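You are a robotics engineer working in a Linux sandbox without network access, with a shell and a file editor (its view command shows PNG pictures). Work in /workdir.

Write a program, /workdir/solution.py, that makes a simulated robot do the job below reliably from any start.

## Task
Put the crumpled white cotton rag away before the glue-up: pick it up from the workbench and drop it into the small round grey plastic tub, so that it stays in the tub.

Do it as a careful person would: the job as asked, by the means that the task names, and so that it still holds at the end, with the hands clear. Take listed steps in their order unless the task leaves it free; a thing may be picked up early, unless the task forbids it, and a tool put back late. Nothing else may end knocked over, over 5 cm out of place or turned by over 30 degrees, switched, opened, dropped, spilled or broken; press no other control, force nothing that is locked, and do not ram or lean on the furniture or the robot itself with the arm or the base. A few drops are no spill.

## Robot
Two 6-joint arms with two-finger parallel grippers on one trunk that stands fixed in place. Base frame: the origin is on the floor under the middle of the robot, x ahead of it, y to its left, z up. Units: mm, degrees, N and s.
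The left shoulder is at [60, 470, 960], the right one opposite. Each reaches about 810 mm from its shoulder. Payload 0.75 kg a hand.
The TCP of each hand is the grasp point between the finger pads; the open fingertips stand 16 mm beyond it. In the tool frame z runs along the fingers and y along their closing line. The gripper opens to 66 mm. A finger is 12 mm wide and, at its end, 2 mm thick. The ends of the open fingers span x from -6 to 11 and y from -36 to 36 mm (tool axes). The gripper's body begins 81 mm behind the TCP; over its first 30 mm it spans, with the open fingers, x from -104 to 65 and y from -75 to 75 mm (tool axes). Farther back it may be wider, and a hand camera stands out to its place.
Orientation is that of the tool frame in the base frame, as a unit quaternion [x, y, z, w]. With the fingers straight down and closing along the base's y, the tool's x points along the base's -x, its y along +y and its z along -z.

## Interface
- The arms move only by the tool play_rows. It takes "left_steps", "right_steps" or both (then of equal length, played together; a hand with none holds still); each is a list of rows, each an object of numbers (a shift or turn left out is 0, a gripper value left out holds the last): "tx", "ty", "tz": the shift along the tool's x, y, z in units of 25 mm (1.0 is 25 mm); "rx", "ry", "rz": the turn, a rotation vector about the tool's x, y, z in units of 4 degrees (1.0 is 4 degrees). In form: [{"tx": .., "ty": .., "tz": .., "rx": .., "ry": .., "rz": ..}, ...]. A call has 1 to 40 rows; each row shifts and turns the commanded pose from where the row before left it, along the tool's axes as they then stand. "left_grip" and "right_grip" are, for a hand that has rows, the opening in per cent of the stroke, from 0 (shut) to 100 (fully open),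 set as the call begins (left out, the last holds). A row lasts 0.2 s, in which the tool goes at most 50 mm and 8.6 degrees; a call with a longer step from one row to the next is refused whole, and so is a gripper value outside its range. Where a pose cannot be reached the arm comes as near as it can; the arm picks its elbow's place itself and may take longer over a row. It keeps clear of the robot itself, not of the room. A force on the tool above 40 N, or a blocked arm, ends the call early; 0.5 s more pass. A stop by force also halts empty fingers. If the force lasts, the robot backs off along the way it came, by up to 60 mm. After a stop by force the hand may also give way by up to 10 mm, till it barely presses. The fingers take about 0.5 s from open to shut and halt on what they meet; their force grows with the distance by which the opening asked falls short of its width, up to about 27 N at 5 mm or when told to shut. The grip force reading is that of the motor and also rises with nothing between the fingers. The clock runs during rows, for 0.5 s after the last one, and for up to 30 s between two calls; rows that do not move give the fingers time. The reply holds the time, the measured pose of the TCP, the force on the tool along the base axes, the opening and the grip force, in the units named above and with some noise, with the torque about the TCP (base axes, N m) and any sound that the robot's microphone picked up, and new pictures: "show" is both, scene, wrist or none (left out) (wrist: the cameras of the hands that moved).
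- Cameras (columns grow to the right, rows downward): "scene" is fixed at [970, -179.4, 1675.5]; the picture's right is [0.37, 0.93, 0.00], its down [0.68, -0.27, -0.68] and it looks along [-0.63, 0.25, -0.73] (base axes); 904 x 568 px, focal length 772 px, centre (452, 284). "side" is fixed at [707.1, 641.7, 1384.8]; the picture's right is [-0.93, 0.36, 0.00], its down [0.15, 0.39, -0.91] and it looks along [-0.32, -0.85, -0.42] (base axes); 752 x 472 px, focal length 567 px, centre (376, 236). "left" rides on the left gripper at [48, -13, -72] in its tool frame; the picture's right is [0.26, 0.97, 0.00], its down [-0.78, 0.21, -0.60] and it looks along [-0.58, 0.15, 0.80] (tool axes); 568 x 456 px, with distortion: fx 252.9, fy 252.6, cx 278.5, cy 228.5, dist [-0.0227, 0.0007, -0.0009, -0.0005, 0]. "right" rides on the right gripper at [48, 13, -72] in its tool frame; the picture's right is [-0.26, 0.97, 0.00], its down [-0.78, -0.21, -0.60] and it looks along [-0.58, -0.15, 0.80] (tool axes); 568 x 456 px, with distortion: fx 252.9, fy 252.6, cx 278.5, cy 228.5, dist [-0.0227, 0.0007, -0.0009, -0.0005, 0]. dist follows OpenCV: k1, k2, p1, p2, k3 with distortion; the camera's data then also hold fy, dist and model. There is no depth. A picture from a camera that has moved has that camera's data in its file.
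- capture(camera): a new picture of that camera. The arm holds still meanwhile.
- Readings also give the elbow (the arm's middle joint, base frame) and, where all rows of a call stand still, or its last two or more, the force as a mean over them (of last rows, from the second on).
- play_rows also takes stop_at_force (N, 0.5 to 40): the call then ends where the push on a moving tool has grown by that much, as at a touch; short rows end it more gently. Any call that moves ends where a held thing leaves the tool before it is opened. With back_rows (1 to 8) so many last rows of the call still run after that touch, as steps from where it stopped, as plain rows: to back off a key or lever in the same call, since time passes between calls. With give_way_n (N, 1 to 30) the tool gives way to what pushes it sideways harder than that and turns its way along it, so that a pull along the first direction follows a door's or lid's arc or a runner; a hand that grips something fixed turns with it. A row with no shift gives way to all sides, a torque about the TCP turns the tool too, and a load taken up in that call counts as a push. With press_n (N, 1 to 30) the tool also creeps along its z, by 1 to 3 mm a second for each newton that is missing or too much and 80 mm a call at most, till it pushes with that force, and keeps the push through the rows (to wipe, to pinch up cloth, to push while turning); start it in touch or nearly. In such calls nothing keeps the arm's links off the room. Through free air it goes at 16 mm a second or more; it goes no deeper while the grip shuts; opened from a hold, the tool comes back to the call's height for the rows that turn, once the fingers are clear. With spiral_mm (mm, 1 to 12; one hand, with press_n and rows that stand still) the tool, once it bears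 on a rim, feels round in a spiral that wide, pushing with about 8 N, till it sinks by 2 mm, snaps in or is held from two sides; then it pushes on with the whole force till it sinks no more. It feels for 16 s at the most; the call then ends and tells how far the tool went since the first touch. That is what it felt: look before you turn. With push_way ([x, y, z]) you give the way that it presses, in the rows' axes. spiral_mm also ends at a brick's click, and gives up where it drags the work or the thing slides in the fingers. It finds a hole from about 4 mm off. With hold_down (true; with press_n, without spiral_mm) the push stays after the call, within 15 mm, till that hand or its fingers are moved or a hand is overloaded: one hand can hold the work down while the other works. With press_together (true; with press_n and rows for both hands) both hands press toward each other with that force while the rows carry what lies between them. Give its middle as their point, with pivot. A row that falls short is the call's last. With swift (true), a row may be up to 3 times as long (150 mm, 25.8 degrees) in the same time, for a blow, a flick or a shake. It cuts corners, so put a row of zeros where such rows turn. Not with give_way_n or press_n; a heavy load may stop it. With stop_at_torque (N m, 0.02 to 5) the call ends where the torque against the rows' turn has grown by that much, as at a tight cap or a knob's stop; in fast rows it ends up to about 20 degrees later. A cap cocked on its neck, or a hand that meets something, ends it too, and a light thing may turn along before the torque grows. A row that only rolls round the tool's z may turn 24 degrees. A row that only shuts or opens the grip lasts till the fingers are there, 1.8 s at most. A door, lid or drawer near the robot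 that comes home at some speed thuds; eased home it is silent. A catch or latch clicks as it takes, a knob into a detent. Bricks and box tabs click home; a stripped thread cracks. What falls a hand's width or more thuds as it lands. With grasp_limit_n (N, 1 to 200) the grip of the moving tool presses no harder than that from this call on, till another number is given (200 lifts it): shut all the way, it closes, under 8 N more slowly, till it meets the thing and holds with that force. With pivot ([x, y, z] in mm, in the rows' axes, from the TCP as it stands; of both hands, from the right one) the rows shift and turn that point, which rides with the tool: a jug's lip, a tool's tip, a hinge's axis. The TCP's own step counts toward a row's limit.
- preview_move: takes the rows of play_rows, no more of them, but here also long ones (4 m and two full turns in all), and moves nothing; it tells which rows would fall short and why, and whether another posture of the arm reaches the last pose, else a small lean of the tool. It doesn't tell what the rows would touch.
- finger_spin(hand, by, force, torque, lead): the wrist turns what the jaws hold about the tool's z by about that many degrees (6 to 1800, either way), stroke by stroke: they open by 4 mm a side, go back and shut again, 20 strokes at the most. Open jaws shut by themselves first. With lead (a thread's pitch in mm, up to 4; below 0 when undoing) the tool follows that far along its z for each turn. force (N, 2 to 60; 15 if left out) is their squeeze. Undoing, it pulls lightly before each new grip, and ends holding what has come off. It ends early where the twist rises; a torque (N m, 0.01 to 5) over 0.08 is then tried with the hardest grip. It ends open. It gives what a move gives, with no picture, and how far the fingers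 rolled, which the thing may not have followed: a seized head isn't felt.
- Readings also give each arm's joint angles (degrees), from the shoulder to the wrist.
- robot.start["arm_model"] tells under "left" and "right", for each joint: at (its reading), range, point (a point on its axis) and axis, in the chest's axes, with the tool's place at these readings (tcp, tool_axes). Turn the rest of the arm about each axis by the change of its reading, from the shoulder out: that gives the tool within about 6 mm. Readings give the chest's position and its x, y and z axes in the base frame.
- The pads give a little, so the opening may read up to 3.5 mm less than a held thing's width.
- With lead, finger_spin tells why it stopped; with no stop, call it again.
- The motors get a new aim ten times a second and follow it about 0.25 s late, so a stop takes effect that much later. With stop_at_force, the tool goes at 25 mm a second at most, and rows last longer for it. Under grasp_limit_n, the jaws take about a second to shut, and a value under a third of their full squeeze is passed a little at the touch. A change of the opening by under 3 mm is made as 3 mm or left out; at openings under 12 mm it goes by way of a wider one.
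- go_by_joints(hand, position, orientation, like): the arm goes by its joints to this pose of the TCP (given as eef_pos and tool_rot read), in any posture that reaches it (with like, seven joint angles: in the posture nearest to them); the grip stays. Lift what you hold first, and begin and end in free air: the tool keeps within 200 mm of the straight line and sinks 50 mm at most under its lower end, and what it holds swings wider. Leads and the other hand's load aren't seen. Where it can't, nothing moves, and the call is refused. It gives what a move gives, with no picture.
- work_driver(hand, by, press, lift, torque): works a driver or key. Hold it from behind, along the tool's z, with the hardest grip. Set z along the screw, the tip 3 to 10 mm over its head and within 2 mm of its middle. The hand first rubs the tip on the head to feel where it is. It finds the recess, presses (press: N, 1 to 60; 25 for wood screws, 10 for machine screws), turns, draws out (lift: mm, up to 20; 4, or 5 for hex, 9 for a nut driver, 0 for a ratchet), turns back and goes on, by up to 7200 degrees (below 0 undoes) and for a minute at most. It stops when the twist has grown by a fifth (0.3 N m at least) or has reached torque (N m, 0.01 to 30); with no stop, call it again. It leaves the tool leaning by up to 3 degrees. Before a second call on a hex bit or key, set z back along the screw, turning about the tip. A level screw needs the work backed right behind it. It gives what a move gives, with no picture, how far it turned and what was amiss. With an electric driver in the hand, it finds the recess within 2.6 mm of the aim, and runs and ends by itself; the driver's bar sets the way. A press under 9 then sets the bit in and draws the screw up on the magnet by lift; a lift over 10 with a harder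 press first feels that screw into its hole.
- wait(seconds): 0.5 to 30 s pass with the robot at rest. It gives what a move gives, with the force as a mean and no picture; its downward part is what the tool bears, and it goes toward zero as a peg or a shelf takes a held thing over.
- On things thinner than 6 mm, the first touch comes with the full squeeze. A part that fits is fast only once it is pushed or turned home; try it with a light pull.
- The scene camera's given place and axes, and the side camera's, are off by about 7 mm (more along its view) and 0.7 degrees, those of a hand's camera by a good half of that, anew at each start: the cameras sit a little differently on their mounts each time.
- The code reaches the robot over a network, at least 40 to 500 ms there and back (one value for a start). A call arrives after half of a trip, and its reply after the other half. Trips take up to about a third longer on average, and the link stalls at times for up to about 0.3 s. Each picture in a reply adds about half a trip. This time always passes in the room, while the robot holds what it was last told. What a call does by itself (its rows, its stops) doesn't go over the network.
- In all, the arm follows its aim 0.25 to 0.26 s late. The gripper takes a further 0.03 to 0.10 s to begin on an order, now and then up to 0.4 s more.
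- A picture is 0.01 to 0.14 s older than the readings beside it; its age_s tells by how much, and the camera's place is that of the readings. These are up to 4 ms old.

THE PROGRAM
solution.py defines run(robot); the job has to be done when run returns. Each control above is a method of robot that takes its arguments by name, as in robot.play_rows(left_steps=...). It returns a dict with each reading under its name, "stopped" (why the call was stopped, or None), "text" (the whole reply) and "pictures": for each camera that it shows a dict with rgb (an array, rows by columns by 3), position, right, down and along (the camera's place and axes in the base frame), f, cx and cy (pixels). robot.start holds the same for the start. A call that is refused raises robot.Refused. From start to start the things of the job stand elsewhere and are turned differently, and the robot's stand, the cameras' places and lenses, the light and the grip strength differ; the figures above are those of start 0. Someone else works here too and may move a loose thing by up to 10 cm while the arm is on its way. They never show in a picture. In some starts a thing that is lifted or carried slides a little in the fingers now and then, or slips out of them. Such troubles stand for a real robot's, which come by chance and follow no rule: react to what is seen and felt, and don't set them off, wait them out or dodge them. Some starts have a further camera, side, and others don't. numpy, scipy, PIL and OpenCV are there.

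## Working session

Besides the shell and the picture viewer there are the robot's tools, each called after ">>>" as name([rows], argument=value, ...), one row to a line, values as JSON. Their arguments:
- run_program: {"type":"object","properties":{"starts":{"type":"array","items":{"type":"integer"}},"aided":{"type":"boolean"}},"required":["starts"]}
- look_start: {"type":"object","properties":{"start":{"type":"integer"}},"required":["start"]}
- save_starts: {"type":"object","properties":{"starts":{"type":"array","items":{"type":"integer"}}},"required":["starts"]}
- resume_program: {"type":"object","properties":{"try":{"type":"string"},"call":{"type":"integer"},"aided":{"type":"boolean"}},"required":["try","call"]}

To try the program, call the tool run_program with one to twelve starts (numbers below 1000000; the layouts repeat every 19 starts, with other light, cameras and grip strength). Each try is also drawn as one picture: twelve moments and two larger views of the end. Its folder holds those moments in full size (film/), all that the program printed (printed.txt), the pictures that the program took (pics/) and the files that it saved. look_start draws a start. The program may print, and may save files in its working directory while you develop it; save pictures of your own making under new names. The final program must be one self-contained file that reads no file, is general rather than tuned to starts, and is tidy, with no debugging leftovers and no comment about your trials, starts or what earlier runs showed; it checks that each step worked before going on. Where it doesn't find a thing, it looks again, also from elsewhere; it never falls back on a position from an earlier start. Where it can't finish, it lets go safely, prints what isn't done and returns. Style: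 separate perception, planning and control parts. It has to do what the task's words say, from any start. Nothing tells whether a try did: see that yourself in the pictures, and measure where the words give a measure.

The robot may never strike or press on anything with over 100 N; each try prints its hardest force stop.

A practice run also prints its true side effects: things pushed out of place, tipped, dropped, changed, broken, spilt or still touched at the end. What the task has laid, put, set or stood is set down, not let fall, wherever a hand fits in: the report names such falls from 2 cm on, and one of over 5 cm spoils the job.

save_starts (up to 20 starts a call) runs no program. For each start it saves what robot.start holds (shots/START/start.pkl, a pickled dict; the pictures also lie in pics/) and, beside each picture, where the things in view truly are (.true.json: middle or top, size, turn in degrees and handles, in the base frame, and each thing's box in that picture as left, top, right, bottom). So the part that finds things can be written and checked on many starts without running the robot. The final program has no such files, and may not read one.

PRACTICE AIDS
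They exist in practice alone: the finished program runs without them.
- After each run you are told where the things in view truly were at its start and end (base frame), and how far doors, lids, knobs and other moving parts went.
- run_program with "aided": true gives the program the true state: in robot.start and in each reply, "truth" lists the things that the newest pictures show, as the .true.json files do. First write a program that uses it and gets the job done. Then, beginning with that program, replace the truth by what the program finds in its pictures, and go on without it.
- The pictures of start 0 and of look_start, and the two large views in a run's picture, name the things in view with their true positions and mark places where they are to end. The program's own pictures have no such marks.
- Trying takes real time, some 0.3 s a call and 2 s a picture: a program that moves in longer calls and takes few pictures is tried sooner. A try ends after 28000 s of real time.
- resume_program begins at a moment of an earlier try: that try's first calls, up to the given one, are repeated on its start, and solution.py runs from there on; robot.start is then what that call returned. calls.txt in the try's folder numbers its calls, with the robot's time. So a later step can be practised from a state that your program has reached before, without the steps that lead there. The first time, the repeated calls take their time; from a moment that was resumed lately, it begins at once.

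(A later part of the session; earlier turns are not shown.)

View /workdir/dev/a.png

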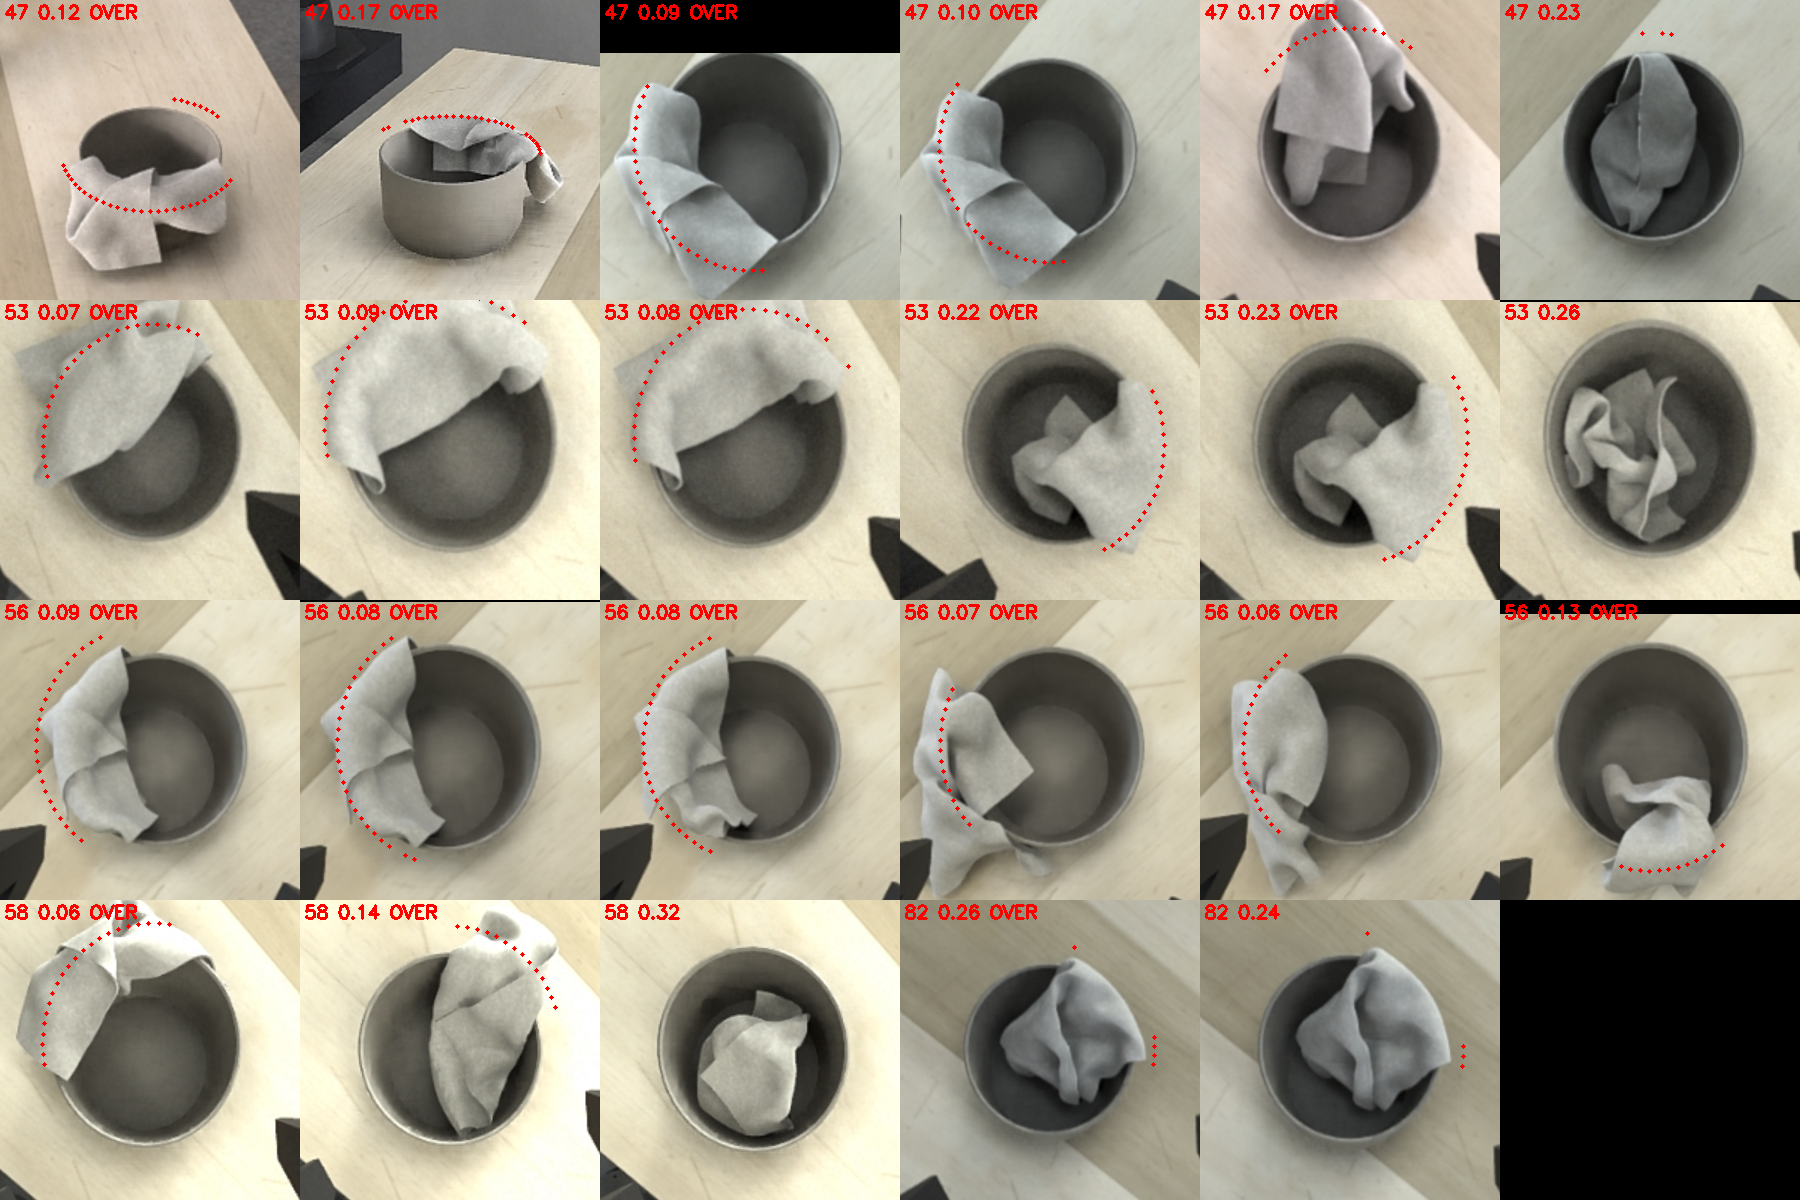

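```bash
cd /workdir; ls; cat dev/build.sh; wc -l src/*; cat src/10_head.py src/20_perception.py
```

```text
__pycache__
dev
pics
runs
shots
solution.py
src
start0
#!/bin/bash
# build.sh [clean | dev [inject file]]
cd /workdir
cat src/[0-9]*.py > solution.py
if [ "$1" = dev ]; then cat dev/harness.py >> solution.py; [ -n "$2" ] && cat dev/$2 >> solution.py; fi
python3 -m py_compile solution.py && echo built $@
   39 src/10_head.py
  150 src/20_perception.py
   88 src/21_rag.py
   56 src/22_contents.py
  230 src/30_planning.py
  423 src/40_control.py
  986 total
"""Put the crumpled white rag from the workbench into the round grey tub.

Perception finds the tub by its rim and the rag by its colour against the wood.
Planning chooses the hand, the pinch and the hand's way into the tub.
Control moves the arms, checks each step and carries on from what it then sees.

Units are mm and degrees; places are in the base frame.
"""
import functools
import itertools
import math
from dataclasses import astuple, dataclass, replace

import cv2
import numpy as np
from scipy import ndimage
from scipy.optimize import least_squares
from scipy.spatial.transform import Rotation

HANDS = ("left", "right")
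UP = np.array([0.0, 0.0, 1.0])

BENCH_Z = 900.0
TUB_HEIGHT = 65.0
TUB_OUTER = 56.5
TUB_INNER = 53.5
TUB_WALL = (TUB_INNER + TUB_OUTER) / 2
RIM_Z = BENCH_Z + TUB_HEIGHT
RAG_Z = BENCH_Z + 15.0
WORK_MIDDLE = np.array([610.0, 0.0, BENCH_Z])
WORK_HALF_SIZE = (300.0, 560.0)


def at_height(point, z):
    return np.array([point[0], point[1], z], float)


def level_distance(a, b):
    return np.linalg.norm(np.asarray(a)[..., :2] - np.asarray(b)[..., :2], axis=-1)
# ---------------------------------------------------------------- perception

RIM_ANGLES = np.linspace(0, 2 * np.pi, 72, endpoint=False)
RIM_SPOKES = np.column_stack([np.cos(RIM_ANGLES), np.sin(RIM_ANGLES), 0 * RIM_ANGLES])
CELL = 2.0


class View:
    """One picture with the camera that took it."""

    def __init__(self, name, picture):
        self.name = name
        self.on_hand = name in HANDS
        red, green, self.blue = cv2.split(cv2.GaussianBlur(np.asarray(picture["rgb"], np.float32), (0, 0), 0.7) + 2)
        self.brightest = np.maximum(red, green)
        self.log_grey = np.log((red + green + self.blue) / 3)
        self.warmth = np.log((red + green) / (2 * self.blue))
        self.woodiness = self.log_grey + self.warmth
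        self.position = np.asarray(picture["position"], float)
        self.axes = np.array([picture["right"], picture["down"], picture["along"]], float)
        self.focal = np.array([picture["f"], picture.get("fy", picture["f"])])
        self.centre = np.array([picture["cx"], picture["cy"]])
        self.dist = picture.get("dist", np.zeros(5))

    def project(self, points):
        """Pixels of the points; far outside the picture for those not ahead of the camera."""
        local = (points - self.position) @ self.axes.T
        ahead = local[..., 2] > 0.35 * np.linalg.norm(local, axis=-1)
        depth = np.where(ahead, local[..., 2], np.inf)
        x, y = local[..., 0] / depth, local[..., 1] / depth
        k1, k2, p1, p2, k3 = self.dist
        r2 = x * x + y * y
        gain = 1 + r2 * (k1 + r2 * (k2 + r2 * k3))
        bent = np.stack([x * gain + 2 * p1 * x * y + p2 * (r2 + 2 * x * x),
                         y * gain + p1 * (r2 + 2 * y * y) + 2 * p2 * x * y], axis=-1)
        return np.where(ahead[..., None], bent * self.focal + self.centre, -1000.0)

    def sample(self, image, points):
        """Image values at a 2-D array of points, NaN where the picture doesn't show them."""
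        pixels = self.project(points).astype(np.float32)
        return cv2.remap(image, pixels[..., 0], pixels[..., 1], cv2.INTER_LINEAR,
                         borderMode=cv2.BORDER_CONSTANT, borderValue=(np.nan,) * 4)

    def to_level(self, points, z):
        """Where the lines of sight through the points meet the height z."""
        rays = points - self.position
        return self.position + rays * ((z - self.position[2]) / rays[..., 2:])


def level_grid(middle, half_size, z):
    """Points of a level rectangle, one for each cell of a top view."""
    xs, ys = (middle[k] + np.arange(-half_size[k], half_size[k] + 1, CELL) for k in (0, 1))
    x, y = np.meshgrid(xs, ys, indexing="ij")
    return np.stack([x, y, np.full_like(x, z)], axis=-1)


def disc(radius):
    size = 2 * int(round(radius / CELL)) + 1
    return cv2.getStructuringElement(cv2.MORPH_ELLIPSE, (size, size))


def morph(mask, operation, radius):
    return cv2.morphologyEx(mask.astype(np.uint8), operation, disc(radius)) > 0


@dataclass
class Rim:
    """The tub's rim as one camera sees it."""
    centre: np.ndarray
    tilt: np.ndarray
    seen: np.ndarray = None

    def points(self, radii):
        """Points in the rim's plane: a row for each spoke, a column for each radius."""
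        spokes = Rotation.from_rotvec([*self.tilt, 0], degrees=True).apply(RIM_SPOKES)
        return self.centre + spokes[:, None, :] * np.asarray(radii)[..., None]

    def faces(self, view):
        """On which spokes the camera sees the outer wall."""
        return RIM_SPOKES @ (view.position - self.centre) > TUB_OUTER + 10


def ring_candidates(view, middle, half_size, z):
    """Middles of tub-sized rings at height z that are darker inside; the best first."""
    grid = level_grid(middle, np.add(half_size, TUB_OUTER + 4), z)
    top = cv2.GaussianBlur(view.sample(view.woodiness, grid), (0, 0), 0.8)
    gx, gy = (np.nan_to_num(g) for g in np.gradient(top))
    reach = int((TUB_OUTER + 4) / CELL)
    rows, cols = np.subtract(top.shape, 2 * reach)
    score = np.zeros((rows, cols), np.float32)
    for c, s, _ in RIM_SPOKES[::2]:
        edge = np.tanh(np.maximum(gx * c + gy * s - 1.5 * np.abs(gy * c - gx * s), 0) / 0.05)
        shifts = [np.rint(reach + np.array([c, s]) * r / CELL).astype(int) for r in (TUB_INNER, TUB_OUTER)]
        score += np.maximum(*(edge[i:i + rows, j:j + cols] for i, j in shifts)) / len(RIM_SPOKES[::2])
    peaks = np.argwhere((score == ndimage.maximum_filter(score, 15)) & (score > 0.3))
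    return [grid[i + reach, j + reach] for i, j in sorted(peaks, key=lambda peak: -score[tuple(peak)])]


def rim_edges(view, rim, span):
    """The sharp outward brightening near the rim on each spoke: its radius, the expected one, and
    how clear it is, from 0 to 1. The soft shading of the tub's inner wall doesn't count."""
    expected = np.where(rim.faces(view), TUB_INNER, TUB_OUTER)
    offsets = np.arange(-16, 16.01, 0.25)
    profile = np.exp(view.sample(view.woodiness, rim.points(expected[:, None] + offsets)) / 2)
    fine, coarse = (ndimage.gaussian_filter1d(profile, sigma, axis=1, order=1) for sigma in (3, 10))
    sharp = np.nan_to_num(np.minimum(fine, 2 * (fine - coarse)) / profile) * 4
    peaks = (sharp == ndimage.maximum_filter1d(sharp, 7, axis=1)) & (sharp > 0.006) & (np.abs(offsets) < span)
    clear = np.sqrt(np.clip(sharp / 0.04, 0, 1)) * peaks
    nearest = (clear * np.exp(-(offsets / span) ** 2)).argmax(axis=1)
    return expected + offsets[nearest], expected, clear.max(axis=1)


def fit_rim(view, centre):
    """Fit the rim to the picture's edges; a hand's camera is trusted less in height and tilt."""
    slack = np.array([8.0, 1.5, 1.5] if view.on_hand else [0.5, 0.1, 0.1])
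    rim = Rim(np.array(centre, float), np.zeros(2))
    for span in (8, 6, 4, 4):
        radii, expected, clear = rim_edges(view, rim, span)
        found = clear > 0
        rays = rim.points(radii[:, None])[found, 0] - view.position

        def misfit(p):
            normal = Rotation.from_rotvec([p[3], p[4], 0], degrees=True).apply(UP)
            hits = view.position + rays * ((p[:3] - view.position) @ normal / (rays @ normal))[:, None]
            gap = np.linalg.norm(hits - p[:3], axis=1) - expected[found]
            return np.concatenate([gap / np.hypot(gap, span / 3) * 2, (p[2:] - [RIM_Z, 0, 0]) / slack])

        fitted = least_squares(misfit, [*rim.centre, *rim.tilt]).x
        rim = Rim(fitted[:3], fitted[3:])
    rim.seen = rim_edges(view, rim, 3.5)[2]
    return rim


def tub_likeness(view, rim):
    """A tub has a clear rim at the right height, is grey but not black, and has wood behind it."""
    colours = Colours(view, rim.points(np.r_[15, 30, 45, np.arange(TUB_OUTER + 5, TUB_OUTER + 90, 6)]))
    if not colours.shown[:, :3].any() or not 0.08 < np.nanmedian(colours.whiteness[:, :3]) < 2:
        return 0.0
    on_wood = np.mean(colours.tone[~rim.faces(view), 3] > -0.12)
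    return rim.seen.mean() * (0.8 + 0.2 * on_wood) - ((rim.centre[2] - RIM_Z) / 90) ** 2


def find_tub(view, near=None):
    """The tub's rim, near the given place or else anywhere on the bench; or None."""
    middle, half_size, least = (WORK_MIDDLE, WORK_HALF_SIZE, 0.55) if near is None else (near, (130, 130), 0.5)
    heights, count = ((-20, -10, 0, 10, 20), 2) if view.on_hand else ((0,), 6)
    rims = [fit_rim(view, centre) for height in heights
            for centre in ring_candidates(view, middle, half_size, RIM_Z + height)[:count]]
    best = max(rims, key=lambda rim: tub_likeness(view, rim), default=None)
    return best if best and tub_likeness(view, best) > least else None
```

```bash
cd /workdir; cat src/21_rag.py src/22_contents.py
```

```text
class Colours:
    """A 2-D array of points on and over the bench, sorted by their colour in a picture."""

    def __init__(self, view, points):
        # Shade makes the wood warmer; with the brightness added in, all of it has one tone.
        tone = view.sample(view.warmth + 0.28 * view.log_grey, points)
        glare = view.sample(view.brightest, points) > 253
        self.shown = np.isfinite(tone)
        lit = self.shown & ~glare
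        bench = lit & (tone > (np.percentile(tone[lit], 90) - 0.12 if lit.any() else 0))
        blue = view.sample(view.blue, points)
        self.tone = tone - (np.median(tone[bench]) if bench.any() else np.nan)
        self.whiteness = blue / (np.median(blue[bench]) if bench.any() else np.nan)
        self.wood = (self.tone > -0.07) | glare
        self.pale = (self.tone < -0.09) & ~glare
        self.dark = self.tone < -0.40


@dataclass
class Rag:
    """The cells of the bench that the rag covers, and the tub's place, as one camera sees them."""
    camera: str
    cells: np.ndarray
    tub: np.ndarray
    score: float

    @property
    def centre(self):
        return self.cells.mean(axis=0)


def behind_tub(view, tub, grid):
    """Which points of a level grid the tub hides from the camera."""
    hidden = np.zeros(grid.shape[:2], bool)
    for z in np.linspace(tub[2] - TUB_HEIGHT, tub[2], 8):
        hidden |= level_distance(view.to_level(grid, z), tub) < TUB_OUTER + 5
    return hidden


def bench_top(colours):
    """The cells within the outline of the largest stretch of wood."""
    outlines, _ = cv2.findContours(morph(colours.wood, cv2.MORPH_OPEN, 4).astype(np.uint8),
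                                   cv2.RETR_EXTERNAL, cv2.CHAIN_APPROX_SIMPLE)
    top = np.zeros(colours.wood.shape, np.uint8)
    if outlines:
        cv2.fillConvexPoly(top, cv2.convexHull(max(outlines, key=cv2.contourArea)), 1)
    return top > 0


def rag_likeness(colours, blob):
    """From 0 to 1: is the blob rag-sized, set in wood and whiter than that wood?"""
    border = morph(blob, cv2.MORPH_DILATE, 12) & ~morph(blob, cv2.MORPH_DILATE, 6) & colours.shown
    wood = border & colours.wood
    area = blob.sum() * CELL ** 2
    if area < 1000 or wood.sum() < 10:
        return 0.0
    whiteness = np.nanpercentile(colours.whiteness[blob], 90)
    contrast = whiteness / np.median(colours.whiteness[wood])
    return (min(area / 6000, 1, (17000 / area) ** 2)
            * min(wood.sum() / border.sum() / 0.85, 1)
            * min(whiteness / 0.9, 1) ** 2 * min(contrast, 1) ** 2
            * np.interp(np.nanmedian(colours.tone[blob]), [-0.4, -0.25], [0.2, 1]))


def find_rags(view, tub, near=None):
    """What might be the rag, near the given place or else anywhere outside the tub; the best first."""
    rim = find_tub(view, tub)
    tub = rim.centre if rim else tub
    grid = level_grid(*((WORK_MIDDLE, WORK_HALF_SIZE) if near is None else (near, (200, 200))), RAG_Z)
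    colours = Colours(view, grid)
    dark = morph(morph(colours.dark, cv2.MORPH_OPEN, 5), cv2.MORPH_DILATE, 4)
    cloth = morph(colours.pale & bench_top(colours) & ~dark & ~behind_tub(view, tub, grid), cv2.MORPH_OPEN, 4)
    cloth = ndimage.binary_fill_holes(morph(cloth, cv2.MORPH_CLOSE, 6))
    labels, count = ndimage.label(morph(cloth, cv2.MORPH_OPEN, 8))
    blobs = [labels == label for label in range(1, count + 1)]
    rags = [Rag(view.name, grid[blob], tub, rag_likeness(colours, blob)) for blob in blobs]
    return sorted((rag for rag in rags if rag.score > 0.25), key=lambda rag: -rag.score)


def free_places(view, radius):
    """Places on the bench with bare wood all round them."""
    grid = level_grid(WORK_MIDDLE, WORK_HALF_SIZE, BENCH_Z)
    colours = Colours(view, grid)
    bare = morph(colours.wood & (colours.whiteness > 0.6), cv2.MORPH_CLOSE, 2)
    room = ndimage.distance_transform_edt(np.pad(bare, 1))[1:-1, 1:-1] * CELL
    return grid[::10, ::10][room[::10, ::10] > radius]


@dataclass
class Contents:
    """The share of the tub's mouth that shows sharp folds, and the way from its middle to cloth across the rim."""
    folds: float = 0.0
    overhang: np.ndarray | None = None

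    @property
    def filled(self):
        return self.folds > 0.16

    @property
    def has_cloth(self):
        return self.folds > 0.06


def rim_line(view, rim):
    """How clearly the thin line of the rim shows on each spoke."""
    profile = view.sample(view.woodiness, rim.points(np.arange(TUB_INNER - 10, TUB_OUTER + 10.1, 0.5)))
    fine, coarse = (ndimage.gaussian_filter1d(profile, sigma, axis=1, order=1) for sigma in (1.5, 5))
    return np.abs(ndimage.median_filter(np.nan_to_num(fine - coarse), (5, 1), mode="wrap")[:, 14:-14]).max(axis=1)


def covered_spokes(view, rim):
    """On which spokes cloth lies across the rim."""
    radii = np.arange(TUB_INNER - 15, TUB_OUTER + 80)
    within, wall, across, edge, beyond = ((first <= radii) & (radii <= last) for first, last in (
        (0, TUB_INNER - 3), (TUB_INNER - 7, TUB_INNER - 2), (TUB_INNER - 5, TUB_OUTER + 3),
        (TUB_OUTER + 1, TUB_OUTER + 3), (TUB_OUTER + 4, TUB_OUTER + 9)))
    colours = Colours(view, rim.points(radii))
    warmth, log_grey = (view.sample(image, rim.points(radii)) for image in (view.warmth, view.log_grey))
    whiteness = colours.whiteness[:, within].mean(axis=1)

    # Draped cloth: no wood begins beyond the rim, and the rim's line is missing or both sides are white.
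    warmer, brighter = (values[:, beyond].mean(axis=1) - values[:, wall].mean(axis=1) for values in (warmth, log_grey))
    no_wood = (warmer < 0.06) & (brighter < 0.5) & (colours.whiteness[:, beyond].mean(axis=1) > 0.4)
    both_white = (whiteness > 0.7) & (colours.tone[:, beyond].mean(axis=1) < -0.07) & ~rim.faces(view)
    draped = no_wood & ((rim_line(view, rim) < 0.01) | both_white)

    # Tightly wrapped cloth: much whiter than the inner wall, and evenly so up to just outside the rim.
    least = max(0.6, 1.5 * np.median(colours.whiteness[:, wall]))
    white = colours.whiteness[:, within | across].min(axis=1) > least
    even = colours.whiteness[:, across].min(axis=1) > 0.8 * whiteness
    return draped | (white & even & (colours.tone[:, edge].mean(axis=1) < -0.07))


def look_into(view, rim):
    """Judge a picture taken from above the tub."""
    mouth = level_grid(rim.centre, (TUB_INNER, TUB_INNER), rim.centre[2])
    slope = np.hypot(*np.gradient(cv2.GaussianBlur(view.sample(view.log_grey, mouth), (0, 0), 0.7)))
    folds = np.mean(slope[level_distance(mouth, rim.centre) < TUB_INNER - 9] > 0.15)
    covered = covered_spokes(view, rim).astype(float)
    if ndimage.convolve1d(covered, np.ones(19), mode="wrap").max() < 5:
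        return Contents(folds)
    return Contents(folds, RIM_SPOKES[ndimage.gaussian_filter1d(covered, 4, mode="wrap").argmax()])
```

```bash
cd /workdir; cat src/30_planning.py
```

```text
# ------------------------------------------------------------------ planning

SHOULDERS = {"left": np.array([60.0, 470.0, 960.0]), "right": np.array([60.0, -470.0, 960.0])}
FINGERS_DOWN = Rotation.from_euler("y", 180, degrees=True)
TCP_TO_WRIST = 200.0
TCP_TO_RAG = 22.0
EASY_STRETCH = 575.0
FULL_STRETCH = 593.0
MAX_LEAN_ON_BENCH = 58
MAX_LEAN_IN_AIR = 70
MAX_ROLL = 165.0
STROKE = 66.0
NARROW_OPENING = 42.0
CARRY_Z = 1150.0
CLEAR_Z = RIM_Z + 40.0
BENCH_PINCH_Z = BENCH_Z + 7.0
ARM_GAP = 170.0

# The hanging rag is about as wide as the tub. Brushing it along the rim on the way down folds its
# flaps in. Its places from the tub's middle: (outward, sideways, above the release).
WAY_IN = ((-23, 0, 80), (-23, 0, 30), (-19, 25, 20), (-15, -25, 12), (-6, 0, 5), (14, 0, 0))
# The TCP's places while it tucks cloth in: (from the tub's middle towards that cloth, above the rim).
TUCK = ((25, 105), (-20, 95), (-25, 40), (-3, 12))


@dataclass(frozen=True)
class Pose:
    """A place of the TCP. From straight down the fingers lean away from the shoulder and
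    sideways to that; roll turns the hand about them."""
    position: np.ndarray
    lean: float = 0.0
    side_lean: float = 0.0
    roll: float = 0.0


@functools.cache
def hand_points(opening):
    """Points all through the room that the hand takes up, in tool axes."""
    # Along the hand: z, the least and the most x, and half the width in y.
    sections = np.array([(-200, -104, 65, 75), (-81, -104, 65, 75), (-80, -25, 40, 75),
                         (-45, -22, 40, opening / 2 + 19), (16, -6, 11, opening / 2 + 3)], float)
    points = []
    for z in [*np.arange(16, -81, -8.0), *np.arange(-81, -200, -15.0)]:
        low, high, half = (np.interp(z, sections[:, 0], sections[:, k]) for k in (1, 2, 3))
        across = [np.linspace(a, b, 2 + int((b - a) / 12)) for a, b in ((low, high), (-half, half))]
        points += itertools.product(*across, [z])
    return np.array(points)


def release_z(lean):
    """The lowest height of the TCP at which the fingers' undersides stay above the rim."""
    return RIM_Z + max(12, 8 + 40 * np.sin(np.radians(lean)) - 43 * np.cos(np.radians(lean)))


def wall_clearance(points, tub):
    """The least distance from the points to the tub's wall."""
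    beside = np.abs(level_distance(points, tub) - TUB_WALL)
    return np.hypot(beside, np.maximum(points[:, 2] - RIM_Z, 0)).min()


class Planner:
    """Poses and paths for one arm."""

    def __init__(self, hand):
        self.shoulder = SHOULDERS[hand]
        self.stretch_given_up = 0.0

    def bearing(self, point):
        dx, dy = (point - self.shoulder)[:2]
        return np.degrees(np.arctan2(dy, dx))

    def facing(self, point):
        return Rotation.from_euler("z", self.bearing(point), degrees=True)

    def beside(self, point, outward, sideways, z):
        """A place at height z, shifted from the point away from the shoulder and across that."""
        return at_height(point + self.facing(point).apply([outward, sideways, 0]), z)

    def rotation(self, pose):
        tilt, roll = Rotation.from_rotvec([[pose.side_lean, -pose.lean, 0], [0, 0, pose.roll]], degrees=True)
        return self.facing(pose.position) * tilt * FINGERS_DOWN * roll

    def pose_from(self, position, rotation):
        local = self.facing(position).inv() * rotation
        x, y, z = local.apply([0, 0, 1])
        lean, side_lean = np.degrees(np.arctan2(np.hypot(x, y), -z)) * np.array([x, y]) / (np.hypot(x, y) + 1e-12)
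        pose = Pose(position, lean, side_lean)
        return replace(pose, roll=(self.rotation(pose).inv() * rotation).as_rotvec(degrees=True)[2])

    def reaches(self, pose, max_lean=MAX_LEAN_IN_AIR):
        """Near full stretch the joints' friction reads as a large force, so the arm
        stretches that far only when the hand can't lean much more."""
        x, y, z = pose.position - self.shoulder
        tilt = math.hypot(pose.lean, pose.side_lean)
        back = TCP_TO_WRIST * math.sin(math.radians(tilt)) / (tilt + 1e-9)
        stretch = math.hypot(math.hypot(x, y) - back * pose.lean, back * pose.side_lean,
                             z + TCP_TO_WRIST * math.cos(math.radians(tilt)))
        allowed = EASY_STRETCH + (FULL_STRETCH - EASY_STRETCH) * max(1 - (max_lean - tilt) / 15, 0)
        return stretch <= allowed - self.stretch_given_up

    def leaning(self, pose):
        """The pose, leant as much farther as it takes to reach it; None if that is too much."""
        leans = [pose.lean, *range(int(pose.lean) + 1, MAX_LEAN_IN_AIR + 1)]
        return next(filter(self.reaches, (replace(pose, lean=lean) for lean in leans)), None)

    def path(self, start, goals, step):
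        """Poses a row apart, on arcs about the shoulder, so that they all stay within reach."""
        def polar(pose):
            radius = level_distance(pose.position, self.shoulder)
            return np.array([radius, pose.position[2], self.bearing(pose.position), *astuple(pose)[1:]])

        poses = []
        for goal in goals:
            first, last = polar(start), polar(goal)
            length = np.linalg.norm(goal.position - start.position)
            rows = int(max(length / step, np.abs(last - first)[2:].sum() / 8)) + 1
            for radius, z, bearing, *angles in np.linspace(first, last, rows + 1)[1:]:
                way = np.array([np.cos(np.radians(bearing)), np.sin(np.radians(bearing)), 0])
                poses.append(Pose(at_height(self.shoulder + radius * way, z), *angles))
            start = goal
        return poses

    def lookout(self, point):
        """Well above and short of the point, with a wide view of it."""
        radius = level_distance(point, self.shoulder)
        return self.leaning(Pose(self.beside(point, np.clip(radius - 230, 250, 600) - radius, 0, 1130)))

    def pointing_at(self, point, height, least_lean, roll=0.0):
        """The fingers point at the point from that much higher up."""
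        poses = (Pose(self.beside(point, -height * np.tan(np.radians(lean)), 0, point[2] + height), lean, 0.0, roll)
                 for lean in range(least_lean, 80))
        return next(filter(self.reaches, poses), None)

    def raised(self, pose, z=CARRY_Z):
        """The pose at height z, drawn in towards the shoulder if it can't be reached there."""
        radius = level_distance(pose.position, self.shoulder)
        least = np.clip(radius - 690, 0, 60) * np.clip((z - pose.position[2]) / 150, 0, 1)
        nearer = (replace(pose, position=self.beside(pose.position, -inward, 0, z))
                  for inward in least + np.arange(0, 200, 5))
        return next(filter(None, map(self.leaning, nearer)), None)

    def way_up(self, pose):
        """Poses straight up until clear of the tub, and on to the carrying height; none if high enough."""
        heights = [z for z, below in ((CLEAR_Z, CLEAR_Z), (CARRY_Z, RIM_Z + 130)) if pose.position[2] < below]
        return [self.raised(pose, z) for z in heights]

    def aside(self):
        """Straight ahead of the shoulder, out of the other arm's way."""
        return Pose(at_height(self.shoulder + (280, 0, 0), CARRY_Z))

    def footprint(self, poses):
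        """Points along the arm at these poses, as seen from above."""
        return np.vstack([np.linspace(self.shoulder, pose.position, 20) for pose in poses])

    def way_into(self, tub):
        """Poses from high over the tub down to the release; None if the tub is too far."""
        for lean in range(32, MAX_LEAN_IN_AIR + 1):
            ahead = TCP_TO_RAG * np.sin(np.radians(lean))
            way = [Pose(self.beside(tub, outward - ahead, sideways, release_z(lean) + up), lean)
                   for outward, sideways, up in WAY_IN]
            if all(map(self.reaches, way)):
                return [self.raised(way[0]), *way]
        return None

    def hand_at(self, pose, opening):
        return self.rotation(pose).apply(hand_points(opening)) + pose.position

    def clears(self, pinch, opening, tub, margin):
        """Does the hand keep clear of the bench and the tub, on its way down to the pinch?"""
        points, along = self.hand_at(pinch, opening), hand_points(opening)[:, 2]
        # The bench stops the fingertips, and with them the hand, above a pose that lies too deep.
        points[:, 2] += max(BENCH_Z - points[along > 0, 2].min(), 0)
        if points[along < -30, 2].min() < BENCH_Z + 3 or wall_clearance(points, tub) < margin:
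            return False
        above = self.raised(pinch, CLEAR_Z)
        return above is not None and all(wall_clearance(self.hand_at(pose, opening), tub) >= margin
                                         for pose in self.path(pinch, [above], 25))

    def pinch(self, spots, jaw_cost, opening, tub, margin):
        """The cheapest pinch at one of the (cost, place) spots that is in reach and clear, and its cost.
        jaw_cost rates the line along which the fingers close."""
        options = []
        for tilt, swing in itertools.product(range(1, MAX_LEAN_ON_BENCH + 1, 3), range(-60, 61, 15)):
            lean, side_lean = tilt * math.cos(math.radians(swing)), tilt * math.sin(math.radians(swing))
            poses = [(cost, Pose(place, lean, side_lean)) for cost, place in spots]
            poses = [(cost, pose) for cost, pose in poses if self.reaches(pose, MAX_LEAN_ON_BENCH)]
            if poses:
                x, y, _ = self.rotation(poses[0][1]).as_matrix().T
                for roll in np.arange(-MAX_ROLL, MAX_ROLL + 1, 15):
                    jaws = y * math.cos(math.radians(roll)) - x * math.sin(math.radians(roll))
                    effort = 0.3 * tilt + 0.4 * abs(swing) + 0.1 * abs(roll) + jaw_cost(jaws)
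                    options += [(cost + effort, pose, roll) for cost, pose in poses if effort < np.inf]
        for cost, pose, roll in sorted(options, key=lambda option: option[0]):
            if self.clears(replace(pose, roll=roll), opening, tub, margin):
                return replace(pose, roll=roll), cost
        return None, np.inf

    def pinch_on_bench(self, rag):
        """A pinch as near to the middle of the rag as may be, with both fingertips on the bench."""
        middle = self.beside(rag.centre, 2, 0, BENCH_PINCH_Z)
        places = [middle + (dx, dy, 0) for dx in range(-60, 61, 15) for dy in range(-60, 61, 15)]
        spots = [(level_distance(place, middle), place) for place in places
                 if np.sum(level_distance(rag.cells, place) < 12) * CELL ** 2 > 160]
        return self.pinch(spots, lambda jaws: 0 if abs(jaws[2]) < 0.15 else np.inf, STROKE, rag.tub, 12)

    def pinch_at_rim(self, tub, overhang, inside, depth):
        """A pinch of the cloth that runs over the rim, just inside or outside the wall, and so much lower
        than usual. The fingers close along the rim, so as not to take the wall."""
        def jaw_cost(jaws):
            across, slope = abs(jaws @ overhang), abs(jaws[2])
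            return 60 * across + 40 * slope if across < 0.3 and slope < 0.65 else np.inf

        if inside:
            gaps, lowest, opening, margin = -np.arange(22, 60, 7), RIM_Z - depth - 16, NARROW_OPENING, 2
        else:
            gaps, lowest, opening, margin = np.arange(6, 27, 5), RIM_Z - depth - 6, STROKE, 1.5
        spots = [(2 * abs(gap) + 4 * height, at_height(tub + (TUB_WALL + gap) * overhang, lowest + height))
                 for gap in gaps for height in np.arange(0, depth + 25, 6)]
        return self.pinch(spots, jaw_cost, opening, tub, margin)

    def tuck(self, pinch, tub, overhang):
        """Poses that draw pinched cloth in over the rim and lower it into the tub. They keep low and
        over the tub, so that a corner caught on the rim can't drag the tub away."""
        def clear_of_wall(place):
            poses = filter(None, (self.raised(replace(pinch, position=place), z) for z in place[2] + np.arange(0, 99, 3)))
            return next((pose for pose in poses if wall_clearance(self.hand_at(pose, NARROW_OPENING), tub) > 12), None)

        return [clear_of_wall(at_height(tub + out * overhang, RIM_Z + up)) for out, up in TUCK]
```

```bash
cd /workdir; cat src/40_control.py
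```

```text
# ------------------------------------------------------------------- control

ROWS_PER_CALL = 40
MAX_ROUNDS = 18
MAX_RIM_TRIES = 5
MAX_TUB_PUSH = 28.0
LEAST_RAG_SCORE = 0.45
CLEAR_RAG_SCORE = 0.68
LOOKOUT_POINTS = {"left": ((680, 150), (520, -60), (520, 330)), "right": ((520, -60), (680, 100), (620, -280))}


class Setback(Exception):
    """A step didn't work; the job goes on from what is then seen."""


class Hopeless(Exception):
    """The job can't be finished."""


class Camera:
    """A camera, and the shift, if known, that brings its places into line with the working hand's."""

    def __init__(self, robot, name):
        self.robot = robot
        self.name = name
        self.correction = None

    def view(self):
        return View(self.name, self.robot.capture(camera=self.name)["pictures"][self.name])

    def corrected(self, place):
        return place if self.correction is None else place + self.correction

    def align(self, tub):
        rim = find_tub(self.view(), tub)
        self.correction = tub - rim.centre if rim and level_distance(rim.centre, tub) < 70 else None


class Arm:
    """Moves one arm, and keeps track of the pose that it was last told."""

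    def __init__(self, robot, name):
        self.robot = robot
        self.name = name
        self.plan = Planner(name)
        self.camera = Camera(robot, name)
        self.mate = None
        self.read(robot.start)
        self.pose = self.home = self.measured
        self.opening = STROKE
        self.empty_pinches = 0

    def read(self, reply):
        position = np.array(reply[f"{self.name}_eef_pos"], float)
        self.measured = self.plan.pose_from(position, Rotation.from_quat(reply[f"{self.name}_tool_rot"]))
        self.width = reply[f"{self.name}_width"]

    @property
    def holds(self):
        return self.opening == 0 and self.width > 0.7

    def play(self, poses):
        """Play a row for each pose."""
        rows = []
        for before, after in zip([self.pose, *poses], poses):
            to_tool = self.plan.rotation(before).inv()
            shift = to_tool.apply(after.position - before.position) / 25
            turn = (to_tool * self.plan.rotation(after)).as_rotvec(degrees=True) / 4
            rows.append(dict(zip(("tx", "ty", "tz", "rx", "ry", "rz"), map(float, [*shift, *turn]))))
        order = {f"{self.name}_steps": rows, f"{self.name}_grip": 100 * self.opening / STROKE}
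        try:
            reply = self.robot.play_rows(**order)
        except self.robot.Refused as refusal:
            raise Setback(f"a move of the {self.name} arm was refused: {refusal}") from refusal
        self.read(reply)
        self.pose = poses[-1]
        if reply["stopped"]:
            self.take_stop(reply)
        if level_distance(self.measured.position, self.pose.position) > 30:
            self.pose = self.measured
            raise Setback(f"the {self.name} arm is off its path")

    def take_stop(self, reply):
        """A stop makes the measured pose the commanded one, for each arm that it concerns."""
        self.pose = self.measured
        if "other arm" in reply["stopped"]:
            self.mate.read(reply)
            self.mate.pose = self.mate.measured
        elif "force" in reply["stopped"]:
            self.plan.stretch_given_up = min(self.plan.stretch_given_up + 5, 15)
        raise Setback(reply["stopped"])

    def move(self, *goals, step=25.0, right_of_way=True):
        """Go through the goals; the other arm is sent aside first if it is in the way."""
        if None in goals:
            raise Setback(f"a pose is out of the {self.name} arm's reach")
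        path = self.plan.path(self.pose, goals, step)
        if path and right_of_way:
            theirs = self.mate.plan.footprint([self.mate.pose])
            if level_distance(self.plan.footprint(path)[:, None], theirs).min() < ARM_GAP:
                self.mate.move(*self.mate.plan.way_up(self.mate.pose), self.mate.plan.aside(), right_of_way=False)
        for first in range(0, len(path), ROWS_PER_CALL):
            self.camera.correction = None
            self.play(path[first:first + ROWS_PER_CALL])

    def grip(self, opening):
        self.opening = opening
        self.play([self.pose] * 2)

    def rise(self):
        self.move(*self.plan.way_up(self.pose), step=16.0)

    def travel(self, pose):
        """Go to a pose by way of the carrying height."""
        self.rise()
        self.move(pose and self.plan.raised(pose), pose)

    def stand_by(self, tub):
        """Wait well back from the tub, with it in view."""
        lookout = self.plan.lookout(tub)
        if np.linalg.norm(lookout.position - self.pose.position) > 25 or self.pose.roll or self.pose.side_lean:
            self.rise()
            self.move(lookout)

    def pinch(self, pose):
        """From over the rag: come down on it, take it and draw it up a little."""
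        above = self.plan.raised(pose, CLEAR_Z)
        if pose.side_lean or pose.roll or level_distance(pose.position, self.pose.position) > 150:
            self.rise()
            self.move(self.plan.raised(pose))
        self.move(above, step=15.0)
        self.move(pose, step=10.0)
        if self.measured.position[2] > pose.position[2] + 12:
            # The fingertips bear on something; they close more freely with less push.
            self.move(replace(pose, position=at_height(pose.position, self.measured.position[2] - 9)))
        self.grip(0.0)
        self.move(above, step=12.0)
        self.empty_pinches = 0 if self.holds else self.empty_pinches + 1
        if not self.holds:
            raise Setback("the fingers came up empty")

    def carry(self, *goals, step=25.0):
        self.move(*goals, step=step)
        if not self.holds:
            raise Setback("the rag slipped out")

    def let_go(self):
        """Open part way, so as to stay clear of the tub's wall, and rise."""
        self.grip(NARROW_OPENING)
        if self.width < NARROW_OPENING / 2:
            self.grip(NARROW_OPENING + 4)
        self.rise()
        self.grip(STROKE)

    def lay_down(self, place):
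        pose = self.plan.leaning(Pose(at_height(place, BENCH_Z + 40)))
        self.rise()
        self.carry(pose and self.plan.raised(pose))
        self.carry(pose, step=12.0)
        self.let_go()


class Job:
    """Does the steps in turn, and after each setback goes on from how things then stand."""

    def __init__(self, robot):
        self.arms = left, right = [Arm(robot, name) for name in HANDS]
        left.mate, right.mate = right, left
        self.fixed_cameras = [Camera(robot, name) for name in ("scene", "side") if name in robot.start["pictures"]]
        self.cameras = {camera.name: camera for camera in [*self.fixed_cameras, left.camera, right.camera]}
        self.tub = None
        self.contents = Contents()
        self.aimed_with = None
        self.picked_at = None
        self.false_rags = []
        self.failed_searches = 0
        self.tub_at_rim_tries = []

    def holder(self):
        return next((arm for arm in self.arms if arm.holds), None)

    def nearest_arm(self, place):
        return min(self.arms, key=lambda arm: level_distance(place, arm.plan.shoulder))

    def views_from_everywhere(self):
        """Pictures from the cameras as they stand, and then from the free hands' lookouts."""
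        free = [arm for arm in self.arms if not arm.holds]
        for camera in self.fixed_cameras + [arm.camera for arm in free]:
            yield camera.view()
        for arm in free:
            for point in LOOKOUT_POINTS[arm.name]:
                arm.rise()
                arm.move(arm.plan.lookout(at_height(point, BENCH_Z)))
                yield arm.camera.view()
            arm.move(arm.plan.aside())
        for camera in self.fixed_cameras:
            yield camera.view()

    def search_tub(self):
        for view in self.views_from_everywhere():
            rim = find_tub(view)
            if rim:
                self.tub = at_height(self.cameras[view.name].corrected(rim.centre), RIM_Z)
                return
        raise Hopeless("the tub was not found")

    def search_rag(self):
        found = []
        for view in self.views_from_everywhere():
            found += [rag for rag in find_rags(view, self.tub) if rag.score > LEAST_RAG_SCORE
                      and all(level_distance(rag.centre, place) > 50 for place in self.false_rags)]
            if any(rag.score > CLEAR_RAG_SCORE for rag in found):
                break
        if found:
            return max(found, key=lambda rag: rag.score)
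        self.false_rags.clear()
        self.failed_searches += 1
        raise (Setback if self.failed_searches < 2 else Hopeless)("the rag was not found")

    def rag_in_plain_sight(self):
        return any(rag.score > CLEAR_RAG_SCORE for camera in self.fixed_cameras
                   for rag in find_rags(camera.view(), self.tub))

    def follow_tub(self):
        """Update the tub's place from the first camera that sees it; how far it has moved, or None."""
        aligned = [self.cameras[name] for name in ("scene", *HANDS, "side")
                   if name in self.cameras and self.cameras[name].correction is not None]
        for camera in aligned or self.fixed_cameras:
            rim = find_tub(camera.view(), self.tub)
            if rim:
                tub = at_height(camera.corrected(rim.centre), RIM_Z)
                shift = level_distance(tub, self.tub)
                if shift > 8:
                    self.tub = tub
                return shift
        return None

    def close_look_at_tub(self, arm, height, least_lean, roll=0.0):
        """Centre the hand's camera on the tub; its picture, and the rim in it."""
        arm.mate.stand_by(self.tub)
        self.aimed_with = None
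        for _ in range(3):
            arm.travel(arm.plan.pointing_at(self.tub, height, least_lean, roll))
            view = arm.camera.view()
            rim = find_tub(view, self.tub)
            if rim is None:
                break
            shift = level_distance(rim.centre, self.tub)
            self.tub = at_height(rim.centre, RIM_Z)
            if shift < 22:
                return view, rim
        arm.stand_by(self.tub)
        self.search_tub()
        raise Setback("the tub was not where the hand looked")

    def aim(self, arm):
        """Find the tub with the hand that is to go into it, and set the other cameras right by that."""
        self.close_look_at_tub(arm, 80, 42)
        for camera in [*self.fixed_cameras, arm.mate.camera]:
            camera.align(self.tub)
        self.aimed_with = arm

    def inspect(self):
        self.follow_tub()
        arm = self.nearest_arm(self.tub)
        roll = MAX_ROLL if arm.name == "right" else -MAX_ROLL
        self.contents = look_into(*self.close_look_at_tub(arm, 165, 14, roll))

    def choose_arm(self, rag):
        """The arm with the easiest pinch; if it can be, one that also reaches the tub."""
        def cost(arm):
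            way = arm.plan.way_into(self.tub)
            return arm.plan.pinch_on_bench(rag)[1] + (0.3 * way[-1].lean if way else 100)

        costs = [cost(arm) for arm in self.arms]
        return self.arms[np.argmin(costs)] if np.isfinite(min(costs)) else self.nearest_arm(rag.centre)

    def close_look_at_rag(self, arm, sighting):
        """The rag as the hand's camera sees it from near by. A doubtful sighting is looked at
        from a safer height, and needs a clearer view."""
        place = sighted = self.cameras[sighting.camera].corrected(sighting.centre)
        for height in (90, 120, 90, 160) if sighting.score > CLEAR_RAG_SCORE else (200, 160, 200):
            arm.travel(arm.plan.pointing_at(place, height, 40))
            self.follow_tub()
            rags = [rag for rag in find_rags(arm.camera.view(), self.tub, place)
                    if level_distance(rag.centre, sighted) < 140 and rag.score + sighting.score > 1.05]
            if rags:
                rag = max(rags, key=lambda rag: rag.score - level_distance(rag.centre, place) / 250)
                if level_distance(rag.centre, place) < 35:
                    return rag
                place = rag.centre
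        self.false_rags.append(sighting.centre)
        raise Setback("the rag was not where the hand looked")

    def pick_from_bench(self, sighting):
        arm = self.choose_arm(sighting)
        if self.aimed_with is not arm and arm.plan.way_into(self.tub):
            self.aim(arm)
        arm.mate.stand_by(self.tub)
        pose, _ = arm.plan.pinch_on_bench(self.close_look_at_rag(arm, sighting))
        if pose is None:
            raise Setback("the fingers can't get at the rag")
        self.picked_at = pose.position
        arm.pinch(replace(pose, position=pose.position - min(4 * arm.empty_pinches, 12) * UP))

    def may_work_at_rim(self):
        """Each try at the rim can nudge the light tub, which has to stay in its place."""
        places = self.tub_at_rim_tries
        return not places or (len(places) < MAX_RIM_TRIES and level_distance(places[0], self.tub) < MAX_TUB_PUSH)

    def tuck_in(self):
        """Take the cloth that lies over the rim and lower it into the tub. The first pinch is on the side
        of the wall where most of the rag is; after misses they go deeper, or to the other side."""
        self.tub_at_rim_tries.append(self.tub)
        overhang = self.contents.overhang
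        misses = sum(arm.empty_pinches for arm in self.arms)
        inside = misses < 3 if self.contents.filled else misses % 2 == 1
        depth = min(10 * misses, 30)
        arm = min(self.arms, key=lambda arm: arm.plan.pinch_at_rim(self.tub, overhang, inside, depth)[1])
        self.aim(arm)
        pose, _ = arm.plan.pinch_at_rim(self.tub, overhang, inside, depth)
        if pose is None:
            arm.empty_pinches += 1
            raise Setback("the fingers can't get at the rag")
        arm.opening = NARROW_OPENING if inside else STROKE
        arm.travel(arm.plan.raised(pose))
        arm.pinch(pose)
        arm.carry(*arm.plan.tuck(pose, self.tub, overhang), step=10.0)
        arm.let_go()

    def put_in_tub(self, arm):
        helper = arm.mate
        arm.rise()
        for _ in range(5):
            helper.stand_by(self.tub)
            if helper.camera.correction is None:
                helper.camera.align(self.tub)
            way = arm.plan.way_into(self.tub)
            if way is None:
                return self.pass_on(arm)
            arm.carry(way[0])
            shift = self.follow_tub()
            if shift is None:
                arm.carry(arm.plan.lookout(self.tub))
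                self.search_tub()
            elif shift <= 8:
                arm.carry(way[1], step=15.0)
                arm.carry(*way[2:], step=8.0)
                return arm.let_go()
        raise Setback("the tub didn't stay in its place")

    def pass_on(self, arm):
        """Lay the rag down where the other hand, which reaches the tub, can take it."""
        places = np.vstack([free_places(camera.view(), 80) for camera in self.fixed_cameras])
        reach = np.maximum(*(level_distance(places, each.plan.shoulder) for each in self.arms))
        fit = (level_distance(places, self.tub) > 190) & (reach < 740)
        if arm.mate.plan.way_into(self.tub) is None or not fit.any():
            raise Hopeless("the tub is out of reach")
        arm.lay_down(places[fit][reach[fit].argmin()])

    def next_step(self):
        """Do what comes next; True when there is nothing more to do."""
        if self.holder():
            self.put_in_tub(self.holder())
            return False
        for arm in self.arms:
            arm.rise()
            if arm.opening != STROKE:
                arm.grip(STROKE)
        if self.tub is None:
            self.search_tub()
        if self.picked_at is not None:
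            self.inspect()
            if self.contents.overhang is not None and self.may_work_at_rim():
                self.tuck_in()
                return False
            if self.contents.filled:
                return True
            for arm in self.arms:
                arm.stand_by(self.tub)
            if self.contents.has_cloth and not self.rag_in_plain_sight():
                return True
        self.pick_from_bench(self.search_rag())
        return False

    def work(self):
        for _ in range(MAX_ROUNDS):
            try:
                if self.next_step():
                    return
            except Setback as setback:
                print(f"Setback: {setback}.")
        raise Hopeless("there were too many setbacks")

    def withdraw(self):
        """Lay down a rag that is still held, and take the hands back to where they began."""
        for arm in self.arms:
            for _ in range(3):
                try:
                    if arm.holds:
                        arm.lay_down(self.picked_at)
                    arm.rise()
                    arm.opening = STROKE
                    arm.move(arm.home)
                    break
                except Setback as setback:
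                    print(f"Setback: {setback}.")


def run(robot):
    job = Job(robot)
    try:
        job.work()
        if job.contents.overhang is None:
            report = "The rag lies in the tub."
        else:
            report = "Not quite done: part of the rag still lies over the tub's rim."
    except Hopeless as reason:
        report = f"Not done: the rag is not known to be in the tub, as {reason}."
    job.withdraw()
    print(report)
```

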